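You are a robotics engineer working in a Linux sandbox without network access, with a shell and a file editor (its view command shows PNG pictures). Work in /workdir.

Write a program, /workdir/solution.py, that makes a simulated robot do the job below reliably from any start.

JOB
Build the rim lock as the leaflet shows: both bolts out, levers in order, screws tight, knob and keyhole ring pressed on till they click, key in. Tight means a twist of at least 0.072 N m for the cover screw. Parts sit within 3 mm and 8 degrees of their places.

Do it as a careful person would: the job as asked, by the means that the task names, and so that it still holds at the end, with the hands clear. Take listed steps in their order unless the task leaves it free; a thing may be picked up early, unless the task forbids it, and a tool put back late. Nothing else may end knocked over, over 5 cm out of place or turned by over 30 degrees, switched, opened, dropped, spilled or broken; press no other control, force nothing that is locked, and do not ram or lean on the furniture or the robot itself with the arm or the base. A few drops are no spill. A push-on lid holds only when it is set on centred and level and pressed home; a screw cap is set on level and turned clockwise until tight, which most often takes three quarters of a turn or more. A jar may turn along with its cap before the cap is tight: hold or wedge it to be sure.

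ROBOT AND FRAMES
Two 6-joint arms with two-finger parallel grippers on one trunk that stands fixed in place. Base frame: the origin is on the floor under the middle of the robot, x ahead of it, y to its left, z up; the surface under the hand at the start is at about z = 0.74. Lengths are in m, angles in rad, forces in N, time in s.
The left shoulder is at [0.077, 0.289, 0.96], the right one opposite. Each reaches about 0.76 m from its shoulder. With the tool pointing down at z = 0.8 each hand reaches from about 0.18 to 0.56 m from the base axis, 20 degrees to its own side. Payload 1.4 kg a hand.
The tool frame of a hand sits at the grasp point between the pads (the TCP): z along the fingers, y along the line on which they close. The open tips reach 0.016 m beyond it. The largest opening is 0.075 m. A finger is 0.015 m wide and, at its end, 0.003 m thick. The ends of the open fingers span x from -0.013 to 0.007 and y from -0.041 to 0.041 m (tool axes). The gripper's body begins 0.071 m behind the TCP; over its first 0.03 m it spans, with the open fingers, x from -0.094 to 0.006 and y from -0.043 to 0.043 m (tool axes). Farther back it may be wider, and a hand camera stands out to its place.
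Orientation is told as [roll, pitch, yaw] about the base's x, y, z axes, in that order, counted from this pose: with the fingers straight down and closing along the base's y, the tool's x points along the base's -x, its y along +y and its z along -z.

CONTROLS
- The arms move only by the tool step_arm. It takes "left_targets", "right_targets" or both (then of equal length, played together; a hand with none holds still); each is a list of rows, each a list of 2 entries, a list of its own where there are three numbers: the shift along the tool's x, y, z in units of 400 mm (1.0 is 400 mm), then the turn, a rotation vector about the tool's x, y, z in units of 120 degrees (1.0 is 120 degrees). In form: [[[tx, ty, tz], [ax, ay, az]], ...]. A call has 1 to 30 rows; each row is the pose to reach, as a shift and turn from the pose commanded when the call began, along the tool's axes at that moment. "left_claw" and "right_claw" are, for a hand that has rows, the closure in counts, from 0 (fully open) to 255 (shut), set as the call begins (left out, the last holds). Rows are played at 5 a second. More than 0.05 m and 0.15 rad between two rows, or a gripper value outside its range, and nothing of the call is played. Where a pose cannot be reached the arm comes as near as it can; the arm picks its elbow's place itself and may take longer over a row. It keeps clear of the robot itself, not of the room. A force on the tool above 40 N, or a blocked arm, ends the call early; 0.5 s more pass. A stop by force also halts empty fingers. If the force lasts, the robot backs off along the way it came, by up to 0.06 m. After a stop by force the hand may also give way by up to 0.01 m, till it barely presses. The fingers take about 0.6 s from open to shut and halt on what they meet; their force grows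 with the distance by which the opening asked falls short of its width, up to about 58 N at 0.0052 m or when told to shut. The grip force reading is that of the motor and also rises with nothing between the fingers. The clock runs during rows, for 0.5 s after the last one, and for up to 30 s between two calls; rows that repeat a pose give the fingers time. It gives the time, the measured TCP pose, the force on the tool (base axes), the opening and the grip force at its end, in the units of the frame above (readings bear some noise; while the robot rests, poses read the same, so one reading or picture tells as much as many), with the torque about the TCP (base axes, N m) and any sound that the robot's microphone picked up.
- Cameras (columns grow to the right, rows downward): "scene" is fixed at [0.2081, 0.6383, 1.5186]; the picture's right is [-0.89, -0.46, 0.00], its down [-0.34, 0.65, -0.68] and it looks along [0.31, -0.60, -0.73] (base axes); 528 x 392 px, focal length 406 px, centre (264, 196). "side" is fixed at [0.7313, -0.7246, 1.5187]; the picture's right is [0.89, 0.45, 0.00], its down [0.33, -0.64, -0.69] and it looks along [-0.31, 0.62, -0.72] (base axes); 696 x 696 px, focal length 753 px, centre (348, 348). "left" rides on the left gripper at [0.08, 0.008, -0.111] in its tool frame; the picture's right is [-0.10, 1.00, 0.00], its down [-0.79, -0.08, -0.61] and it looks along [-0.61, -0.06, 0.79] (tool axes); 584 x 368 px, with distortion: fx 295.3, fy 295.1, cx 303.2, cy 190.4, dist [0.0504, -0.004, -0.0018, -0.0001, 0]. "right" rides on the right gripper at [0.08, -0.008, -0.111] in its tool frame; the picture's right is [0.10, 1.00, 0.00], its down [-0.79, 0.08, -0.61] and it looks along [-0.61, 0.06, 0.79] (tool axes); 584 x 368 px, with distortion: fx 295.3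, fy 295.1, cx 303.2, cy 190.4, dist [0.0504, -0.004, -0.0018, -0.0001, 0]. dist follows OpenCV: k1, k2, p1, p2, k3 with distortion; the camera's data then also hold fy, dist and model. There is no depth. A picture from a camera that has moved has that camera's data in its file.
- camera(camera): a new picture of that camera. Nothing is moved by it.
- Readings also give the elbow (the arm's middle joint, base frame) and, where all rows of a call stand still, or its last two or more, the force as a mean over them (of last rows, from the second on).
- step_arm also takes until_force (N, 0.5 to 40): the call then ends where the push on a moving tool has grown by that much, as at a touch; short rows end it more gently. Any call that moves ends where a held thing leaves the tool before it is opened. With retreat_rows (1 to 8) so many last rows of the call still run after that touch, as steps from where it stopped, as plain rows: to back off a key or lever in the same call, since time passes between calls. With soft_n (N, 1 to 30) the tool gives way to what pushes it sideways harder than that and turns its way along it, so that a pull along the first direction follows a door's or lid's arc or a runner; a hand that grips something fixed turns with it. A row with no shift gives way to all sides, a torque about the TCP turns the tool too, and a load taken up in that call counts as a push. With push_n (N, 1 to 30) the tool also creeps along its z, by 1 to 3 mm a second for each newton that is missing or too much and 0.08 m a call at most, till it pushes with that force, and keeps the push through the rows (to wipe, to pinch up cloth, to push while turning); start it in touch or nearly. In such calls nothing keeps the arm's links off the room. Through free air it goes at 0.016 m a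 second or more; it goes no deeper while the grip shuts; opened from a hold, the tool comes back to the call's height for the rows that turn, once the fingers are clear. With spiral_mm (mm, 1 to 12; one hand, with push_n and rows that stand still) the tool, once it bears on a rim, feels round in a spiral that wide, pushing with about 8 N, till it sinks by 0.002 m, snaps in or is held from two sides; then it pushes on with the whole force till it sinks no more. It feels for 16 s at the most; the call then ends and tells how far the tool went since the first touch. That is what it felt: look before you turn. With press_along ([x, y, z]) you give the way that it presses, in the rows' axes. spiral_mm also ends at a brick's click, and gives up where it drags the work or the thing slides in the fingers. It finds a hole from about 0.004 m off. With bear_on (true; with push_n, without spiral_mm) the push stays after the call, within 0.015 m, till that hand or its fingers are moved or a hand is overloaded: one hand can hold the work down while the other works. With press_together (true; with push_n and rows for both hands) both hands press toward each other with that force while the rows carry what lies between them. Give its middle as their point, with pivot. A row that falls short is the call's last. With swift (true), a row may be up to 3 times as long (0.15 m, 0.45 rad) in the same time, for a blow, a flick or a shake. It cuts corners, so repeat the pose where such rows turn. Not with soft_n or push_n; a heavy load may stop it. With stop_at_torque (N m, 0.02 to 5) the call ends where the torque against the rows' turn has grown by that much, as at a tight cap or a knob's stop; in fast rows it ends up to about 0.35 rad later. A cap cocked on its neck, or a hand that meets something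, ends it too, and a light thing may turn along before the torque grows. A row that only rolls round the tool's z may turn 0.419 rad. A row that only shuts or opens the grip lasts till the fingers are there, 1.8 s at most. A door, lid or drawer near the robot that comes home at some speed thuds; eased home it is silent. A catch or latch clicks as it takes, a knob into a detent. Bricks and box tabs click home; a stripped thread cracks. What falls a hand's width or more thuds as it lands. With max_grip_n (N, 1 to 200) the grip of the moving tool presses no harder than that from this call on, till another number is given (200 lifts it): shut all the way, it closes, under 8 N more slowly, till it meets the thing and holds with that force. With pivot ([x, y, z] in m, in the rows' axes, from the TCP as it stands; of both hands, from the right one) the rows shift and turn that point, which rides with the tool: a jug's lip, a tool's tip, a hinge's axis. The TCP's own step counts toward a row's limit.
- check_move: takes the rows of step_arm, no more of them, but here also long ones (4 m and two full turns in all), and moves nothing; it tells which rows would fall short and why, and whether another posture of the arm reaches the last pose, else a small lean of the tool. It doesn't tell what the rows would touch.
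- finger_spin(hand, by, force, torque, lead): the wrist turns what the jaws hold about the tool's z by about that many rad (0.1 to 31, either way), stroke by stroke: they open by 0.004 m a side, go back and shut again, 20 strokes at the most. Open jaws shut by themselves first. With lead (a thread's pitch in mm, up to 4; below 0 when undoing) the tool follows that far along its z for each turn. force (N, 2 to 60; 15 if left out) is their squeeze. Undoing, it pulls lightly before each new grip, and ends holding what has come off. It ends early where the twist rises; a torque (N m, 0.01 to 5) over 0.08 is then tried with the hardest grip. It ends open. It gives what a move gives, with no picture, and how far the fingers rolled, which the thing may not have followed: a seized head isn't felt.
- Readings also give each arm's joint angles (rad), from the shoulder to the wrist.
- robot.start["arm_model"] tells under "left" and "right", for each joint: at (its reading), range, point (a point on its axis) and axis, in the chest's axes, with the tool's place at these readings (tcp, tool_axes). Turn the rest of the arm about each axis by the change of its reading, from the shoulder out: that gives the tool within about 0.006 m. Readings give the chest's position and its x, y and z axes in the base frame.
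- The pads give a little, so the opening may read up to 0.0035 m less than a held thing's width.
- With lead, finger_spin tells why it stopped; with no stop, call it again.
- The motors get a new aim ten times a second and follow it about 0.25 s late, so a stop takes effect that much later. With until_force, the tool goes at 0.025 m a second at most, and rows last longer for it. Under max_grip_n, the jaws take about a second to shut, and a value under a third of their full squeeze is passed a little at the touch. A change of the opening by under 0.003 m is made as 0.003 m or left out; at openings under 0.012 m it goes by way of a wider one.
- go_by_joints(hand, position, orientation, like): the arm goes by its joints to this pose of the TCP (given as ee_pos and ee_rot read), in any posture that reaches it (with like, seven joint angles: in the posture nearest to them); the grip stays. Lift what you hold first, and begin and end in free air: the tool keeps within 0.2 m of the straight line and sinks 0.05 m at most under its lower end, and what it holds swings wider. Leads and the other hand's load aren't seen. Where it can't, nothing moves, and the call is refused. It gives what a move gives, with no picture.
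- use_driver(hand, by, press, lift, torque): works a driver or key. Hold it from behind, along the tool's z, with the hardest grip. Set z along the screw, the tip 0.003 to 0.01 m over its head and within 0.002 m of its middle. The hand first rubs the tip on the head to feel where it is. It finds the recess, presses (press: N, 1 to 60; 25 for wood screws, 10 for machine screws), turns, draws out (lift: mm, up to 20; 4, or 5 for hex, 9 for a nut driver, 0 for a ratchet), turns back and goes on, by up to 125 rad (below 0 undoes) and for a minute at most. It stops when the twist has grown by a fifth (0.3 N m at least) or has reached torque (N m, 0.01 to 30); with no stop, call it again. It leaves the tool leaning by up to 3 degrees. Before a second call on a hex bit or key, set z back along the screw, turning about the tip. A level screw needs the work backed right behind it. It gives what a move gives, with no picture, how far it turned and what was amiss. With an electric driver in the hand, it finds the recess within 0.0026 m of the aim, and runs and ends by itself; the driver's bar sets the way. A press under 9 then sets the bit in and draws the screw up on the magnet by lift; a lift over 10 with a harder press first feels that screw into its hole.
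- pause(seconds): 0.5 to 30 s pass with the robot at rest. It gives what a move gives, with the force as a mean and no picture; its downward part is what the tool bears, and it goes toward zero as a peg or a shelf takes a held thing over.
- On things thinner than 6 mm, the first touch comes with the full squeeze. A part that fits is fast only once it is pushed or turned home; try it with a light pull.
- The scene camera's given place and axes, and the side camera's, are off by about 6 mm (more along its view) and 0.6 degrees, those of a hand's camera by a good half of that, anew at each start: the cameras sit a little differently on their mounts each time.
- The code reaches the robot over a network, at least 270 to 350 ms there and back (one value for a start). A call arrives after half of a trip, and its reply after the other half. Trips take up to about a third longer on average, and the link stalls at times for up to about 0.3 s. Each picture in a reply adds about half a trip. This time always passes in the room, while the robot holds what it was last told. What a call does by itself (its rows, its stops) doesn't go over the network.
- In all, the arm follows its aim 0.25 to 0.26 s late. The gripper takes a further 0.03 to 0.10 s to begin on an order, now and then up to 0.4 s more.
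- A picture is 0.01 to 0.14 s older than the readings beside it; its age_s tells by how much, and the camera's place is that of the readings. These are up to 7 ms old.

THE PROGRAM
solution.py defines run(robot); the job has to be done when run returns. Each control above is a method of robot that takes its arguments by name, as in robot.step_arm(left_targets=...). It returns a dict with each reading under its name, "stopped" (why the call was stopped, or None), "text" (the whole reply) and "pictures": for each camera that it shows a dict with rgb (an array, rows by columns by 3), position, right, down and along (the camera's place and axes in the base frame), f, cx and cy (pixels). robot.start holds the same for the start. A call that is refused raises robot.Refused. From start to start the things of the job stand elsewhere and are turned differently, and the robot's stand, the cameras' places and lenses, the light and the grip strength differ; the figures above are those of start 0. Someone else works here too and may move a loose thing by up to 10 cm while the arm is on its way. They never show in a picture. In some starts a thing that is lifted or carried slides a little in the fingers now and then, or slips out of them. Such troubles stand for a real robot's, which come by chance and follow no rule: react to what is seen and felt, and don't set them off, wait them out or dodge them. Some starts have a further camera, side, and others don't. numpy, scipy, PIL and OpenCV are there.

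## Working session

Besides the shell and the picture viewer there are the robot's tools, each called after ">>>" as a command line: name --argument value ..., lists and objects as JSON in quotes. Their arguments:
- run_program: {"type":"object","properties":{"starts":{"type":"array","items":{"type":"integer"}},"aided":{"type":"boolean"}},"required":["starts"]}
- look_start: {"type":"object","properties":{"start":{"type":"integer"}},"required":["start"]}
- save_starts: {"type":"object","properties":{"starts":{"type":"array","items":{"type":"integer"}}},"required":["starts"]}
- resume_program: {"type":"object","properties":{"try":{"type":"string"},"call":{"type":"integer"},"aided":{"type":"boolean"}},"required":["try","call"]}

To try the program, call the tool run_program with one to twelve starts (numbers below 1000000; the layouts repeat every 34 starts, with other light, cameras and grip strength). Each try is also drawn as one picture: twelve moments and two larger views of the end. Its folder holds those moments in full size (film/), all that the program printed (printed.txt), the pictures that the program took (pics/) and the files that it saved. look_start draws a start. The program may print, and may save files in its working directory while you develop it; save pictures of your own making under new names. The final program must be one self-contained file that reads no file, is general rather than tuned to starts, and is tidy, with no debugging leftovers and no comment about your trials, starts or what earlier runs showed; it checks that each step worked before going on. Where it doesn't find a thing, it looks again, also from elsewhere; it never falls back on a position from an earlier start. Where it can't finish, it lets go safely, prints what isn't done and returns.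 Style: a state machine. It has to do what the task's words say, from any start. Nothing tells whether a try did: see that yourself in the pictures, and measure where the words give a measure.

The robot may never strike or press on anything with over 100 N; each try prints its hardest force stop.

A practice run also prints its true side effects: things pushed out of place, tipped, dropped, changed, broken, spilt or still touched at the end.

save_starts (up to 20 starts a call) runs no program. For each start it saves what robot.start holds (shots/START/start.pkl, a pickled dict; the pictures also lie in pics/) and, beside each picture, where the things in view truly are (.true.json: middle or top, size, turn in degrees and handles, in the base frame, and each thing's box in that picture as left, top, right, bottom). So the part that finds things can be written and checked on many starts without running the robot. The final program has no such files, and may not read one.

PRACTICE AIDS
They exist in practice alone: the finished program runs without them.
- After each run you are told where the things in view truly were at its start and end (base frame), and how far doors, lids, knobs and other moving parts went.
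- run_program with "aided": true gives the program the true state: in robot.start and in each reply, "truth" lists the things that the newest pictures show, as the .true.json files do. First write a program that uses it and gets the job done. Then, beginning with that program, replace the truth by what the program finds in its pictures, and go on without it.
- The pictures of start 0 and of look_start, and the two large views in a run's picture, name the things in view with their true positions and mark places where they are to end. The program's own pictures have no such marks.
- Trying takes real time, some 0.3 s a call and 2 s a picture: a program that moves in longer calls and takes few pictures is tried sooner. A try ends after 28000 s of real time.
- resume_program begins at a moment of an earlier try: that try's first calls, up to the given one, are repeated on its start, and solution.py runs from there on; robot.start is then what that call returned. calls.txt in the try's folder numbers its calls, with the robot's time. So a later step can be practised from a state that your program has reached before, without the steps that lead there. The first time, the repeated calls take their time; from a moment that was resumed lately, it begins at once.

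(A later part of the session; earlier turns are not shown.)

```bash
cd /workdir && cat src/l_job.py
```

```text
# ---------------------------------------------------------------- the job

class Job:
    """The state machine. Each state is a method that returns the next one, or None at the end."""
    PATIENCE = 12

    def __init__(self, robot):
        self.robot = robot
        self.bench = Bench([Arm(robot, side) for side in ("right", "left")])
        self.part = self.plan = self.hold = None
        self.last_seen = np.array([400.0, 0.0, TABLE])
        self.setbacks = 0

    def step(self, state):
        """Runs one state. A setback leads to recovery, and too many with one part to giving up."""
        try:
            return state()
        except (Setback, ValueError, self.robot.Refused) as setback:
            print(f"{state.__name__}: {setback}")
            self.setbacks += 1
            return self.recover if self.setbacks <= self.PATIENCE else self.give_up

    @property
    def home(self):
        return self.bench.case.where @ self.part.home

    @property
    def leniency(self):
        """With each setback, a little less has to show of a part for it to count as seen."""
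        return max(0.9 ** self.setbacks, 0.6)

    # ---- getting hold of a part

    def survey(self):
        for arm in self.bench.arms:
            arm.park()
        self.bench.survey()
        return self.next_part

    def next_part(self):
        self.part = next((part for part in self.bench.parts if not part.fitted), None)
        return self.examine if self.part else self.finish

    def examine(self):
        """Takes a close look at a steel part, since a scratch or a glint may pass for one from afar."""
        part = self.part
        if part.where is not None:
            self.last_seen = part.middle
        while part.where is not None and part.cue == "tint" and not self.sighted(self.bench.look_at(part.middle)):
            part.dismissed.append(part.middle)
            self.bench.locate(part, self.bench.views)
        return self.find if part.where is None else self.choose

    def sighted(self, view):
        """Corrects the pose of the lying part by a close picture, and tells whether that shows it."""
        part = self.part
        doubt = sigmas((1.5, 1.5, 1), (2, 2, 3)) if part.tumbled else sigmas((1.5, 1.5, 0.5), (0.3, 0.3, 3))
        yaws = [0] if part.is_round(part.where) else steps(9, 3)
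        score, where = track(self.bench.match([view], part, part.where), part.at_rest(part.where), pose(part.middle),
                             doubt, (steps(7, 1), steps(7, 1), [0], [0], [0], yaws))
        if score > self.leniency * part.least_score:
            part.where = where
        return part.where is where

    def confirm(self, view):
        if not self.sighted(view):
            raise Setback(f"the {self.part.name} is not where it was")

    def choose(self):
        self.plan = Planner(self.bench, self.part).best()
        if not np.isfinite(self.plan.cost):
            raise Setback(f"no hand can get at the {self.part.name}")
        return self.pick if self.plan.drag is None else self.drag

    def drag(self):
        arm, part, grip = self.bench.use(self.plan.arm), self.part, self.plan.grip
        arm.set_opening(grip.width)
        arm.travel(shifted(part.where @ grip.tool, 20 * Z))
        self.confirm(arm.look())
        arm.move(shifted(part.where @ grip.tool, 3 * Z), 4.0)
        arm.drag(self.plan.drag)
        part.where = shifted(part.where, self.plan.drag)
        self.setbacks += 1
        return self.find if self.setbacks <= self.PATIENCE else self.give_up

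    def pick(self):
        arm, part, grip = self.bench.use(self.plan.arm), self.part, self.plan.grip
        way = way_in(part.where @ grip.tool)
        arm.set_opening(grip.width + grip.slack + 6)
        arm.travel(shifted(part.where @ grip.tool, 45 * way))
        self.confirm(arm.look())
        arm.set_opening(grip.width + grip.slack)
        arm.settle(shifted(part.where @ grip.tool, 18 * way), 2.5, 16 * Z, way)
        self.confirm(arm.look())
        arm.land(part.where @ grip.tool, way, 12, hand_at(part.where @ grip.tool, grip.width)[:, 2].min() < TABLE + 1)
        self.take_hold(arm, grip, part.where)
        self.hold.inspect(arm.look())
        arm.move(shifted(arm.tool, 45 * Z), 8.0)
        arm.weigh()
        self.see_held()
        return self.fit if self.plan.stop is None else self.hand_over if self.plan.taker else self.set_down

    def take_hold(self, arm, grip, where):
        hold = Hold(self.bench, arm, self.part, grip, where)
        if not hold.firm:
            raise Setback(f"the fingers missed the {self.part.name}")
        self.hold = hold

    def see_held(self):
        """Looks at the part in the fingers, and returns the picture."""
        view = self.hold.arm.look()
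        if not self.hold.firm or self.hold.inspect(view) < 0.8 * self.leniency * self.part.least_score:
            raise Setback(f"the {self.part.name} is not in the fingers as it should be")
        return view

    def let_go(self, way):
        hold, self.hold = self.hold, None
        hold.let_go(way)

    def set_down(self):
        hold, stop, part = self.hold, self.plan.stop, self.part
        self.bench.use(hold.arm).travel(hold.tool_for(shifted(stop, 35 * Z)))
        hold.inspect(hold.arm.look())
        hold.bring(shifted(stop, 6 * Z), 2.0)
        hold.sink(stop, hold.arm.strain(apply(hold.in_hand, part.tip))[2])
        self.let_go(40 * way_in(hold.arm.tool))
        part.lay(part.where, 5)
        return self.choose if self.sighted(hold.arm.look()) else self.find

    def hand_over(self):
        giving, taker, grip, part = self.hold, self.plan.taker, self.plan.taker_grip, self.part
        giver = giving.arm
        giver.travel(giving.tool_for(self.plan.stop))
        self.see_held()
        taker.set_opening(grip.width + grip.slack)
        where = giving.where
        taker.travel(where @ grip.tool @ pose(-45 * Z))
        fingers = [(shape, giver.tool @ place) for shape, place in hand_shapes(giver.opening)]
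        for back in (18, 0):
            match = Match([taker.look()], part.shape, fingers, part.cue)
            frame = pose(apply(where, part.shape.centre), taker.tool[:3, :3])
            _, where = track(match, where, frame, sigmas(1.2, 1), (steps(5, 1), steps(5, 1), [0], [0], [0], steps(3, 3)))
            taker.settle(where @ grip.tool @ pose(-back * Z), 1.0)
        self.take_hold(taker, grip, where)
        giving.let_go(-45 * giver.tool[:3, 2])
        giver.park()
        self.see_held()
        return self.fit

    # ---- putting it in

    def sight_home(self):
        view = self.see_held()
        return self.bench.sight_lock(view, (self.part.shape, self.hold.where)) @ self.part.home

    def fit(self):
        hold, part, arm = self.hold, self.part, self.hold.arm
        if not Planner(self.bench, part).face_home(hold):
            raise Setback(f"the {part.name} sits badly in the fingers")
        arm.travel(hold.tool_for(shifted(self.home, Z * (part.entry + 18))))
        for _ in range(3):
            hold.bring(shifted(self.sight_home(), Z * (part.entry + 5)), 2.5)
            home = self.sight_home()
            arm.hop(shifted(arm.aim, Z * (part.entry + 3) - hold.offset(home)))
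            if hold.feel_in(shifted(home, Z * part.drop)):
                self.let_go(Z * (part.entry + 22))
                part.where = shifted(self.home, Z * (4 if part.finish == "screw" else 0))
                return self.fasten
            arm.move(hold.tool_for(shifted(home, Z * (part.entry + 12))), 8.0)
        raise Setback(f"the {part.name} would not go in")

    def fasten(self):
        if self.part.fast or not self.part.finish:
            return self.check
        return self.screw_down if self.part.finish == "screw" else self.press_home

    def press_home(self):
        part = self.part
        plan = Planner(self.bench, part).for_pressing()
        if not np.isfinite(plan.cost):
            raise Setback(f"no hand can press the {part.name} on")
        arm, grip = self.bench.use(plan.arm), plan.grip
        arm.set_opening(grip.width + grip.slack)
        arm.travel(shifted(self.home @ grip.tool, 25 * Z))
        home = shifted(self.bench.sight_lock(arm.look()) @ part.home, Z)
        arm.land(home @ grip.tool, Z, 12)
        self.take_hold(arm, grip, home)
        arm.press()
        if not arm.clicked:
            raise Setback(f"the {part.name} did not click")
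        self.let_go(Z * (part.entry + 22))
        return self.check

    def screw_down(self):
        spinner = Spinner(self.bench, self.part)
        height = spinner.measure()
        for _ in range(7):
            spinner.run_down(max(height, 1.0))
            height = spinner.measure()
            if height < 2 and spinner.tighten():
                self.part.fast = True
                return self.check
        raise Setback(f"the {self.part.name} would not tighten")

    def check(self):
        hunt = Hunt(self.bench, self.part, self.leniency)
        if not hunt.at_home():
            raise Setback(f"the {self.part.name} is not seen in its place")
        self.part.where = self.home
        self.bench.lock_views = [view.keep(self.bench.things) for view in hunt.views]
        return self.accept

    def accept(self):
        self.part.where, self.part.fitted = self.home, True
        self.plan, self.setbacks = None, 0
        return self.next_part

    # ---- setbacks

    def recover(self):
        """Gets the empty hands clear. A part that is still held is set down, and any other is looked for."""
        if self.plan:
            self.part.failed_grips += [grip.tool for grip in (self.plan.grip, self.plan.taker_grip) if grip]
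            self.plan = None
        if self.hold:
            self.hold.arm.take(self.robot.pause(seconds=1))
            if not self.hold.firm:
                self.part.where, self.hold = self.hold.where, None
        for arm in self.bench.arms:
            if not arm.parked and not (self.hold and self.hold.arm is arm):
                arm.withdraw()
        if self.part:
            return self.put_back if self.hold else self.find
        return self.next_part if self.bench.lock_views else self.survey

    def put_back(self):
        self.plan = Plan(stop=Planner(self.bench, self.part).way_down(self.hold))
        return self.set_down

    def find(self):
        part = self.part
        if part.where is not None:
            self.last_seen = part.middle
        if not Hunt(self.bench, part, self.leniency).find(self.last_seen):
            raise Setback(f"the {part.name} was not found")
        if not part.is_in(self.home):
            return self.choose
        return self.fasten if part.finish and not part.fast else self.accept

    def give_up(self):
        """Sets down what is held, gets the hands clear and says what is left to do."""
        if self.hold and self.step(self.put_back) == self.set_down:
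            self.step(self.set_down)
        self.hold = None
        self.step(self.recover)
        self.step(self.finish)
        print("Not done:", ", ".join(part.name for part in self.bench.parts if not part.fitted) or "parking the hands")

    def finish(self):
        for arm in self.bench.arms:
            arm.park()


def run(robot):
    job = Job(robot)
    state = job.survey
    while state:
        state = job.step(state)
```

```bash
cd /workdir && cat src/k_screw.py src/k_hunt.py src/i_bench.py
```

```text
# ---------------------------------------------------------------- turning a screw with the fingers

class Spinner:
    """One hand, upright over a screw that stands in its hole."""
    YAWS = np.arange(360, -360, -7.5)
    PITCH, TIGHT = 0.7, 0.1
    OPEN, SHUT = 19.0, 6.5

    def __init__(self, bench, screw):
        self.bench, self.screw = bench, screw
        self.home = bench.case.where @ screw.home
        self.arm = bench.use(max(bench.arms, key=lambda arm: len(self.sweep(arm))))
        self.yaws = self.sweep(self.arm)
        if len(self.yaws) < 8:
            raise Setback(f"no hand can turn the {screw.name}")

    def tools(self, yaws):
        """Poses with the fingertips round the head, just above the cover."""
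        return np.array([pose(apply(self.home, Z * 31), turn(Z, yaw) @ HAND_DOWN) for yaw in yaws])

    def sweep(self, arm):
        """The longest clockwise run of yaws that an arm can go through."""
        tools = self.tools(self.YAWS)
        runs, count = ndimage.label(np.minimum(arm.leeway(tools), arm.leeway(moved(tools, 18 * Z))) > 3)
        return max((self.YAWS[runs == k + 1] for k in range(count)), key=len, default=[])

    def measure(self):
        """Looks at the screw, and tells how far it stands above its seat."""
        self.arm.set_opening(self.OPEN)
        self.arm.travel(shifted(self.tools(self.yaws)[0], 14 * Z))
        view = self.arm.look()
        self.home = self.bench.sight_lock(view) @ self.screw.home
        guess = shifted(self.home, Z * (self.screw.where - self.home)[2, 3])
        score, self.screw.where = track(Match([view], SCREW, self.bench.others(self.screw)), guess, self.home,
                                        sigmas((0.4, 0.4, 2), (3, 3, 0.1)), ([0], [0], steps(8, 1), [0], [0], [0]))
        if score < 0.22:
            raise Setback(f"the {self.screw.name} is not in its hole")
        return (self.screw.where - self.home)[2, 3]

    def run_down(self, depth):
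        """Turns the screw in, stroke by stroke, by about that depth or till it grows stiff."""
        arm, tools = self.arm, self.tools(self.yaws)
        aims = [arm.aim_for(tool, arm.reading_for(before)) for before, tool in zip(tools, tools[1:])]
        arm.land(tools[0], Z, 10)
        start = arm.aim
        for _ in range(int(depth / self.PITCH * len(self.YAWS) / 2 / len(aims)) + 1):
            start = shifted(start, 0.7 * twist_between(arm.tool, tools[0], 16 * Z)[:3])
            arm.set_opening(self.SHUT)
            gripped = arm.opening > self.SHUT + 0.3
            stiff = gripped and not arm.try_play(aims, stop_at_torque=self.TIGHT + 0.04)
            arm.set_opening(self.OPEN)
            if stiff or not gripped:
                break
            arm.play([shifted(aim, 4 * Z) for aim in (*aims[::-3], start, start)], swift=True)
            arm.play([shifted(start, 2 * Z), start])
        arm.move(shifted(arm.tool, 14 * Z))

    def tighten(self):
        """Turns on with the wrist's own feel for the twist, and tells whether that rose to the full torque at once."""
        arm = self.arm
        arm.land(self.tools(self.yaws)[0], Z, 10)
        arm.take(arm.robot.finger_spin(hand=arm.side, by=2.0, force=20, torque=self.TIGHT, lead=self.PITCH))
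        rolled = re.search(r"fingers rolled: (-?[\d.]+)", arm.reply["text"])
        tight = "rose to the torque" in arm.reply["text"] and bool(rolled) and abs(float(rolled[1])) < 0.8
        arm.lose_aim()
        arm.move(shifted(arm.tool, 16 * Z))
        return tight


# ---------------------------------------------------------------- looking for a part that has gone astray

def novelty(view, before):
    """From 0 to 1, how much each pixel differs from an earlier picture from the same place, shadows aside."""
    now = view.tints(0.9)
    then = sample(before.tints(0.9), before.project(view.ground(TABLE + 20)))
    then += np.median((now - then)[::4, ::4], axis=(0, 1))
    low, high = (spread(then, np.ones((3, 3), np.uint8)) for spread in (cv2.erode, cv2.dilate))
    change = np.maximum(np.maximum(now - high, (low - now) * np.float32([0.25, 1, 1])), 0)
    return ramp(np.linalg.norm(change / (0.2, 0.06, 0.06), axis=2), 0.4, 1.1)


def jostled(poses, centre, spread, rng):
    """The poses, each shifted and turned at random about a point of the thing."""
    twists = rng.normal(size=(len(poses), 6)) * spread * (rng.random((len(poses), 6)) < 0.6)
    result = poses.copy()
    result[:, :3, :3] = rot(twists[:, 3:]) @ poses[:, :3, :3]
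    result[:, :3, 3] += twists[:, :3] + (poses - result)[:, :3, :3] @ centre
    return result


class Hunt:
    """Looks for a part that may lie anywhere and anyhow, by its colour and by what has changed on the bench."""
    POINTS = 300

    def __init__(self, bench, part, leniency=1.0):
        self.bench, self.part, self.leniency = bench, part, leniency
        self.views, self.revisited, self.tried = [], {}, []

    # ---- pictures

    def add(self, view, before=None):
        """Works out, from -1 to 1, how much each pixel of a picture speaks for the part."""
        bench, part = self.bench, self.part
        view.materials = materials(view)
        table, free, own = (view.materials[name] / np.float32(255) for name in ("table", "free", part.colour))
        alike = [thing for thing in bench.things if thing.colour == part.colour or thing is bench.case
                 or part.colour == "warm" and thing.shape is LEVER or part.colour in ("steel", "white")]
        known = silhouette(view, bench.others(part), 2) | (bench.clutter.gap(view.ground(TABLE + 3)) < 3)
        distinct = ~silhouette(view, bench.others(part, *set(bench.things) - set(alike)), 2)
        pro, con = np.where(known, own * distinct, 1 - table), table
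        if before:
            stale = [(thing.shape, then) for thing, then in before.scene.items()
                     if then is not None and (thing is part or not np.array_equal(then, thing.where))]
            stale += [(thing.shape, thing.where) for thing, then in before.scene.items()
                      if thing.where is not None and thing is not part and not np.array_equal(then, thing.where)]
            fresh, changed = ~silhouette(view, stale, 3), novelty(view, before)
            pro = np.where(fresh, changed * (1 - table), pro)
            con = np.maximum(con, fresh * (1 - 0.7 * own))
        view.signs = (free * (pro - (1 - pro) * con)).astype(np.float32)
        view.materials["sought"] = (127.5 + 127.5 * view.signs).astype(np.uint8)
        self.views.append(view)
        return view

    def revisit(self, before):
        if before not in self.revisited:
            view = self.bench.look_from(before.arm, before.arm.true_pose(before.reading))
            self.revisited[before] = self.add(self.bench.register(view) if before in self.bench.lock_views else view, before)
        return self.revisited[before]

    # ---- poses

    def agreement(self, views, where):
        """From -1 to 1, how much the pixels that a pose covers speak for the part."""
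        points, others = apply(where, self.part.shape.some(self.POINTS)), self.bench.others(self.part)
        signs = np.concatenate([sample(view.signs, view.project(points))[view.sees(points + Z, others)] for view in views])
        return signs.sum() / (len(signs) + 10)

    def room(self, points):
        return np.minimum(gaps(points, self.bench.others(self.part)), points[..., 2] - TABLE)

    def likelihood(self, views, poses):
        """How well each pose covers the signs of the part, and rests on something without sinking into it."""
        shape = self.part.shape
        points = apply_each(poses, shape.some(self.POINTS))
        cell, covered = 1.3 * np.sqrt(shape.area / self.POINTS), 0.0
        for view in views:
            uv = view.project(points)
            size = cell * view.focal[0] / np.linalg.norm(points[0, 0] - view.eye)
            cells = (uv // size).astype(int) % 32 @ (32, 1) + 1024 * np.arange(len(poses))[:, None]
            covered += (sample(view.signs, uv) / np.bincount(cells.ravel())[cells]).sum(1)
        room = self.room(points[:, :100] + Z)
        return covered * cell ** 2 / (shape.area / 4 * len(views)) - 2 * (room < 0).mean(1) - 0.03 * room.min(1).clip(2)

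    def rough_poses(self, views, spot):
        """A few unlike poses near a spot that suit the signs, by random search."""
        part, shape, rng = self.part, self.part.shape, np.random.default_rng(0)
        square = np.tile(Rotation.create_group("O").as_matrix(), (100, 1, 1))
        turns = np.concatenate([Rotation.random(1200, random_state=0).as_matrix(),
                                spun(2, rng.uniform(0, 2 * np.pi, len(square)))[:, :3, :3] @ square])
        poses = np.array([lying(shape, r, TABLE) for r in turns])
        poses[:, :2, 3] += spot[:2] + rng.normal(size=(len(poses), 2)) * (4 + shape.radius / 5)
        poses[:, 2, 3] += rng.uniform(-0.3, 1, len(poses)).clip(0) * min(self.bench.roof(spot[None])[0] - TABLE, 45)
        scores = np.concatenate([self.likelihood(views, some) for some in np.array_split(poses, 4)])
        for count, scale in zip(np.geomspace(120, 24, 22).astype(int), np.geomspace(1, 0.1, 22)):
            best = np.argsort(-scores)[:count]
            tries = jostled(np.repeat(poses[best], 9, 0), shape.centre, scale * sigmas(6 + shape.radius / 6, 25), rng)
            tries[::9] = poses[best]
            results = self.likelihood(views, tries).reshape(count, 9)
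            poses, scores = tries[results.argmax(1) + 9 * np.arange(count)], results.max(1)
        unlike = []
        for where in poses[np.argsort(-scores)]:
            if all(np.dot(part.apart(where, other), (3, 1)) > 14 for other in unlike):
                unlike.append(where)
        middle = pose(shape.centre)
        flips = [unlike[0] @ middle @ pose(r=turn(axis, 180)) @ inv(middle) for axis in (X, Y, Z)]
        return unlike[:6] + flips

    def settled(self, views, where):
        """Slides a pose along the line of sight till it rests on something, since pictures tell distances poorly."""
        points, slides = apply(where, self.part.shape.skin), steps(10, 0.5)
        sight = unit(sum(unit(view.eye - points.mean(0)) for view in views))
        room = self.room(points + slides[:, None, None] * sight).min(1)
        return shifted(where, sight * slides[np.argmin(np.abs(room - 0.3).clip(0.6) + np.abs(slides) / 4)])

    def polished(self, views, where):
        """Score and mean pose of the fits to each picture by itself, since each camera may be a little off."""
        centre = self.part.shape.centre
        matches = [self.bench.match([view], self.part, where) for view in views]
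        fits = [match.refine(where, pose(apply(where, centre)), sigmas((1.5, 1.5, 0.5), 1.5)) for match in matches]
        twist = np.mean([twist_between(where, fit, centre) for fit in fits], axis=0)
        return np.mean([match.score(fit) for match, fit in zip(matches, fits)]), nudged(where, twist, apply(where, centre))

    def fit(self, views, guess):
        match, frame = self.bench.match(views, self.part, guess), pose(apply(guess, self.part.shape.centre), guess[:3, :3])
        swing = steps(1, 1) * min(8.0, 200 / self.part.shape.radius)
        found = match.search(guess, frame, *[steps(3, 1.5)] * 3, swing, swing, swing)
        found = match.refine(match.refine(found, frame, sigmas(2, 4)), frame, sigmas(2, 4), (1, 0.7, 0.7))
        resting, floating = self.polished(views, self.settled(views, found)), self.polished(views, found)
        return resting if resting[0] > 0.85 * floating[0] else floating

    def convincing(self, score, agreement):
        return score > self.leniency * self.part.least_score and agreement > self.leniency * 0.3 - 0.2

    def examine(self, spot):
        """Takes a close look at a spot, and tells whether the part is there."""
        bench, part = self.bench, self.part
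        self.tried.append(spot)
        close = [self.add(bench.register(view) if bench.over_lock(spot, 70) else view) for view in bench.look_twice(spot)]
        if not close:
            return False
        if bench.over_lock(spot, 40):
            close += map(self.revisit, bench.lock_views)
        views = list(dict.fromkeys(close + best_views(list(self.revisited.values()), part.shape, pose(spot), [], 2)))
        home, guesses = bench.case.where @ part.home, self.rough_poses(views, spot)
        guesses += [home] if bench.over_lock(spot, 0) else [part.nearest_rest(guess) for guess in guesses[:1] + guesses[-3:]]
        fits = [self.fit(close, guess) for guess in guesses]
        merits = ([score + 0.06 * (part.rests_at(where, 3) or part.apart(where, home)[0] < 3) for score, where in fits]
                  + 0.2 * self.likelihood(views, np.array([where for _, where in fits])))
        score, where = fits[merits.argmax()]
        if not self.convincing(score, self.agreement(views, where)):
            return False
        part.lay(where, 2.5)
        return True

    # ---- searches

    def suspects(self, last):
        """The spots at which the pictures show signs of the part, the likeliest first."""
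        shape, chart = self.part.shape, Chart(self.revisited.values(), TABLE + 12, [], "sought")
        size = (3 + shape.radius / 2.5) / Chart.CELL
        shares = cv2.GaussianBlur(chart.looks[0].clip(0), (0, 0), size) * 2 * np.pi * (size * Chart.CELL) ** 2 / (shape.area / 6)
        peaks = (shares == ndimage.maximum_filter(shares, int(3 * size))) & (shares > 0.15)
        ranks = np.abs(np.log(shares[peaks])) + np.linalg.norm((chart.cells[peaks] - last)[:, :2], axis=1) / 150
        return [spot for spot in chart.cells[peaks][np.argsort(ranks)]
                if all(np.linalg.norm(spot - other) > 15 for other in self.tried)]

    def search(self, befores, last):
        for before in befores:
            self.revisit(before)
        return any(self.examine(spot) for spot in self.suspects(last)[:3])

    def find(self, last):
        """Looks near where the part was last, then all over the bench, and then once more from other places."""
        bench, self.part.where = self.bench, None
        near = best_views(bench.bench_views, COVER, flat(*last[:2], TABLE), [], 2)
        first = bench.lock_views + near[:1] if bench.over_lock(last, 90) else near
        if self.search(first, last) or self.search(bench.lock_views + bench.bench_views, last):
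            return True
        self.part.dismissed.clear()
        return bench.locate(self.part, bench.look_round())

    def at_home(self):
        """Looks at the lock from two sides, and tells whether the part is in its place."""
        bench, part = self.bench, self.part
        views, home = [self.revisit(before) for before in bench.lock_views], bench.case.where @ part.home
        score, part.where = track(bench.match(views, part, home), home, pose(apply(home, part.shape.centre)),
                                  sigmas((1, 1, 1), (1.5, 1.5, 2)), (steps(6, 1), steps(6, 1), steps(3, 3), [0], [0], steps(9, 3)))
        return self.convincing(score, self.agreement(views, part.where)) and part.is_in(home)


# ---------------------------------------------------------------- what is known of the bench

class Bench:
    """The things on the bench, where they are, and the pictures that tell so."""
    HEADROOM, CLOSE = 22, (200, 230, 270, 340, 420)
    SPOTS = np.array(list(itertools.product(range(210, 820, 20), range(-530, 540, 20), [TABLE])))

    def __init__(self, arms):
        self.arms = arms
        self.case, self.rack, self.stand = fixtures()
        self.parts = [*works(), *trim()]
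        self.named = {part.name: part for part in self.parts}
        self.things = [self.case, self.rack, self.stand, *self.parts]
        self.views, self.bench_views, self.lock_views = [], [], []
        self.rounds = 0
        self.clutter = None

    def others(self, *things):
        return [(other.shape, other.where) for other in self.things if other.where is not None and other not in things]

    def over_lock(self, point, margin):
        return all(np.abs(apply(inv(self.case.where), point)[:2]) < np.add((75, 56), margin))

    def match(self, views, part, where):
        """A match for a part near a pose, by the cue that shows its edges best there."""
        cue = "shade" if self.over_lock(apply(where, part.shape.centre), 5) else part.cue
        return Match(views, part.shape, self.others(part), cue)

    def roof(self, points):
        """The height of whatever stands on the bench beneath or beside each point."""
        heights = self.clutter.roof(points)
        for shape, where in self.others():
            corners = apply(where, np.vstack(shape.corners))
            near = ((points > corners.min(0) - 20) & (points < corners.max(0) + 20))[..., :2].all(-1)
            heights[near] = np.maximum(heights[near], corners[:, 2].max())
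        return heights

    def leaflet_gap(self, points):
        return self.clutter.leaflet_gap(points)

    def use(self, arm):
        """Gets the other arm out of the way of this one."""
        for other in self.arms:
            if other is not arm:
                other.park()
        return arm

    def look_at(self, spot, distances=CLOSE):
        """A picture of a spot from the hand that can see it from most nearly above."""
        def awkwardness(arm):
            tools, flaws = arm.vantages(spot, distances)
            return (flaws + 0.05 * arm.effort(tools)).min(initial=np.inf)
        return self.use(min(self.arms, key=awkwardness)).look_at(spot, distances)

    def look_twice(self, spot, distances=CLOSE):
        """Two pictures of a spot from well apart, or none if it is out of reach."""
        (_, tools), arm = min(((arm.stereo(spot, distances), arm) for arm in self.arms), key=lambda pair: pair[0][0])
        return [self.look_from(arm, tool) for tool in tools]

    def look_from(self, arm, tool):
        self.use(arm).open_wide()
        arm.travel(tool)
        return arm.look()

    # ---- surveying

    def look_round(self):
        """Takes pictures till every spot of the bench has been in plain sight, each time from other places."""
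        rng, views, wanted = np.random.default_rng(self.rounds), [], np.ones(len(self.SPOTS), np.float32)
        self.rounds += 1
        for arm in self.arms:
            self.use(arm).open_wide()
            own = arm.sign * self.SPOTS[:, 1] > 0
            tools = np.concatenate([rng.permutation(arm.vantages(spot, [340])[0])[:12] for spot in rng.choice(self.SPOTS[own], 200)])
            clarities, chosen = clarity(arm.look(), tools @ arm.mount, self.SPOTS), []
            while (gains := np.minimum(clarities, wanted) @ (own * wanted ** 2)).max() > 1.5:
                chosen.append(gains.argmax())
                wanted = np.maximum(wanted - clarities[chosen[-1]], 0)
            while chosen:
                views.append(self.look_from(arm, tools[chosen.pop(arm.effort(tools[chosen]).argmin())]))
        return views

    def calibrate(self, sightings):
        adjust(self.arms, sightings)
        for view in self.views:
            view.arm.place(view)

    def settle_case(self, sightings):
        """Calibrates on the largest group of sightings of the case that agree."""
        poses = [sighting.view.camera @ sighting.seen for sighting in sightings]
        agree = np.array([[np.linalg.norm((a - b)[:3, 3]) < 50 and angle_between(a, b) < 15 for b in poses] for a in poses])
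        best = np.argmax(agree @ [sighting.score for sighting in sightings])
        self.case.where = poses[best]
        self.calibrate(list(itertools.compress(sightings, agree[best])))

    def survey(self):
        """Finds the case, measures the arms against it, and then finds everything else."""
        self.bench_views = self.look_round()
        self.views += self.bench_views
        for arm in self.arms:
            own = [view for view in self.views if view.arm is arm]
            arm.find_eye([view.picture for view in own])
            for view in own:
                arm.place(view)
        self.views += [self.look_at(place[:3, 3], [380]) for _, place in likely_places(self.case, pose(), self.views, [], 1)]
        sightings = list(filter(None, (first_sighting(self.case, view) for view in self.views)))
        if not sightings:
            raise Setback("the lock case was not found")
        self.settle_case(sightings)
        for arm in self.arms[::-1]:
            for tool in varied_vantages(arm, self.case.middle, 6):
                self.views.append(self.look_from(arm, tool))
                sightings += filter(None, [first_sighting(self.case, self.views[-1])])
        self.settle_case(sightings)
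        plain = [part for part in self.parts if part.colour != "steel"]
        things = [self.rack, self.stand, *sorted(plain, key=lambda part: -part.shape.radius)]
        for _ in range(2):
            for thing in things:
                self.locate(thing, self.views)
            self.calibrate([sighting for view in self.views for thing in (self.case, *things)
                            if thing.where is not None and (sighting := next_sighting(thing, view, self.others(thing)))])
        for part in sorted(set(self.parts) - set(plain), key=lambda part: (-part.shape.radius, part.name)):
            self.locate(part, self.views)
        self.clutter = Clutter(self.views, self.others())
        for arm in self.arms:
            arm.ground = self
        self.lock_views = [self.register(view) for view in self.look_twice(self.case.middle, (230, 260))]
        for view in self.views + self.lock_views:
            view.keep(self.things)

    def locate(self, thing, views):
        """Looks for a thing in some pictures, and tells whether it was found."""
        if thing.shape is SPINDLE and self.stand.where is not None:
            thing.where = shifted(self.stand.where, Z * 4)
            return True
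        for rest in thing.rests:
            bottom = TABLE + apply(rest, np.vstack(thing.shape.corners))[:, 2].min()
            known = self.others(thing) if bottom < TABLE + 10 else self.others(thing, self.rack)
            for likelihood, where in search(thing, rest, views, known, 5 if thing.cue == "tint" else 2):
                middle = apply(where, thing.shape.centre)
                if likelihood > 0.08 and all(np.linalg.norm(middle - d) > 12 for d in thing.dismissed):
                    thing.where, thing.tumbled = where, False
                    return True
        thing.where = None
        return False

    def sight_lock(self, view, *in_front):
        """The case's pose as a close picture has it."""
        cover = self.named["cover"]
        anchor, place = (cover, cover.home) if cover.fitted else (self.case, pose())
        match = Match([view], anchor.shape, [*self.others(anchor), *in_front])
        _, found = track(match, anchor.where, pose(anchor.middle), sigmas((1.5, 1.5, 0.6), (0.3, 0.3, 0.7)),
                         (steps(6, 1), steps(6, 1), [0], [0], [0], steps(2, 1)))
        return found @ inv(place)

    def register(self, view):
        """Corrects a picture's camera so that it shows the case where that is known to be."""
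        view.camera = self.case.where @ inv(self.sight_lock(view)) @ view.camera
        return view


class Clutter:
    """Where the table bears something that is none of the known things."""
    HEIGHT, LAYER = 28, 12

    def __init__(self, views, known):
        chart = Chart(views, TABLE + 3, known, "table")
        x, y = np.moveaxis(chart.cells[..., :2], -1, 0)
        taken = ndimage.binary_opening(chart.looks[0] < -0.5, np.ones((4, 4)))
        leaflet = ndimage.binary_opening(taken & (x > LEAFLET_FOOT) & (np.abs(y) < 500), np.ones((12, 50)))
        foot = ndimage.minimum_filter1d(np.where(leaflet, x, np.inf).min(0), 25)
        heights = np.where(leaflet, np.minimum((x - foot) / LEAFLET_SLOPE, LEAFLET_TOP), -1)
        heights[-1] = LEAFLET_TOP
        self.low = chart.low
        self.distances = np.array([ndimage.distance_transform_edt(~solid).astype(np.float16) * Chart.CELL for solid in (
            taken, *[heights >= level for level in range(0, LEAFLET_TOP + 1, self.LAYER)])])

    def _at(self, layers, points):
        cells = np.clip(np.rint((points[..., :2] - self.low) / Chart.CELL), 0, np.array(self.distances.shape[1:]) - 1)
        return self.distances[(layers, *np.moveaxis(cells.astype(int), -1, 0))]

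    def gap(self, points):
        return np.maximum(self._at(0, points), points[..., 2] - TABLE - self.HEIGHT)

    def roof(self, points):
        tall = np.where(points[..., 0] > LEAFLET_FOOT + 80, 100, self.HEIGHT + 10)
        return TABLE + np.where(self._at(0, points) < 20, tall, 10)

    def leaflet_gap(self, points):
        """How far points stay from the leaflet that leans at the back of the bench."""
        up = points[..., 2] - TABLE
        return np.maximum(self._at(1 + up.clip(0, LEAFLET_TOP).astype(int) // self.LAYER, points), up - LEAFLET_TOP)
```

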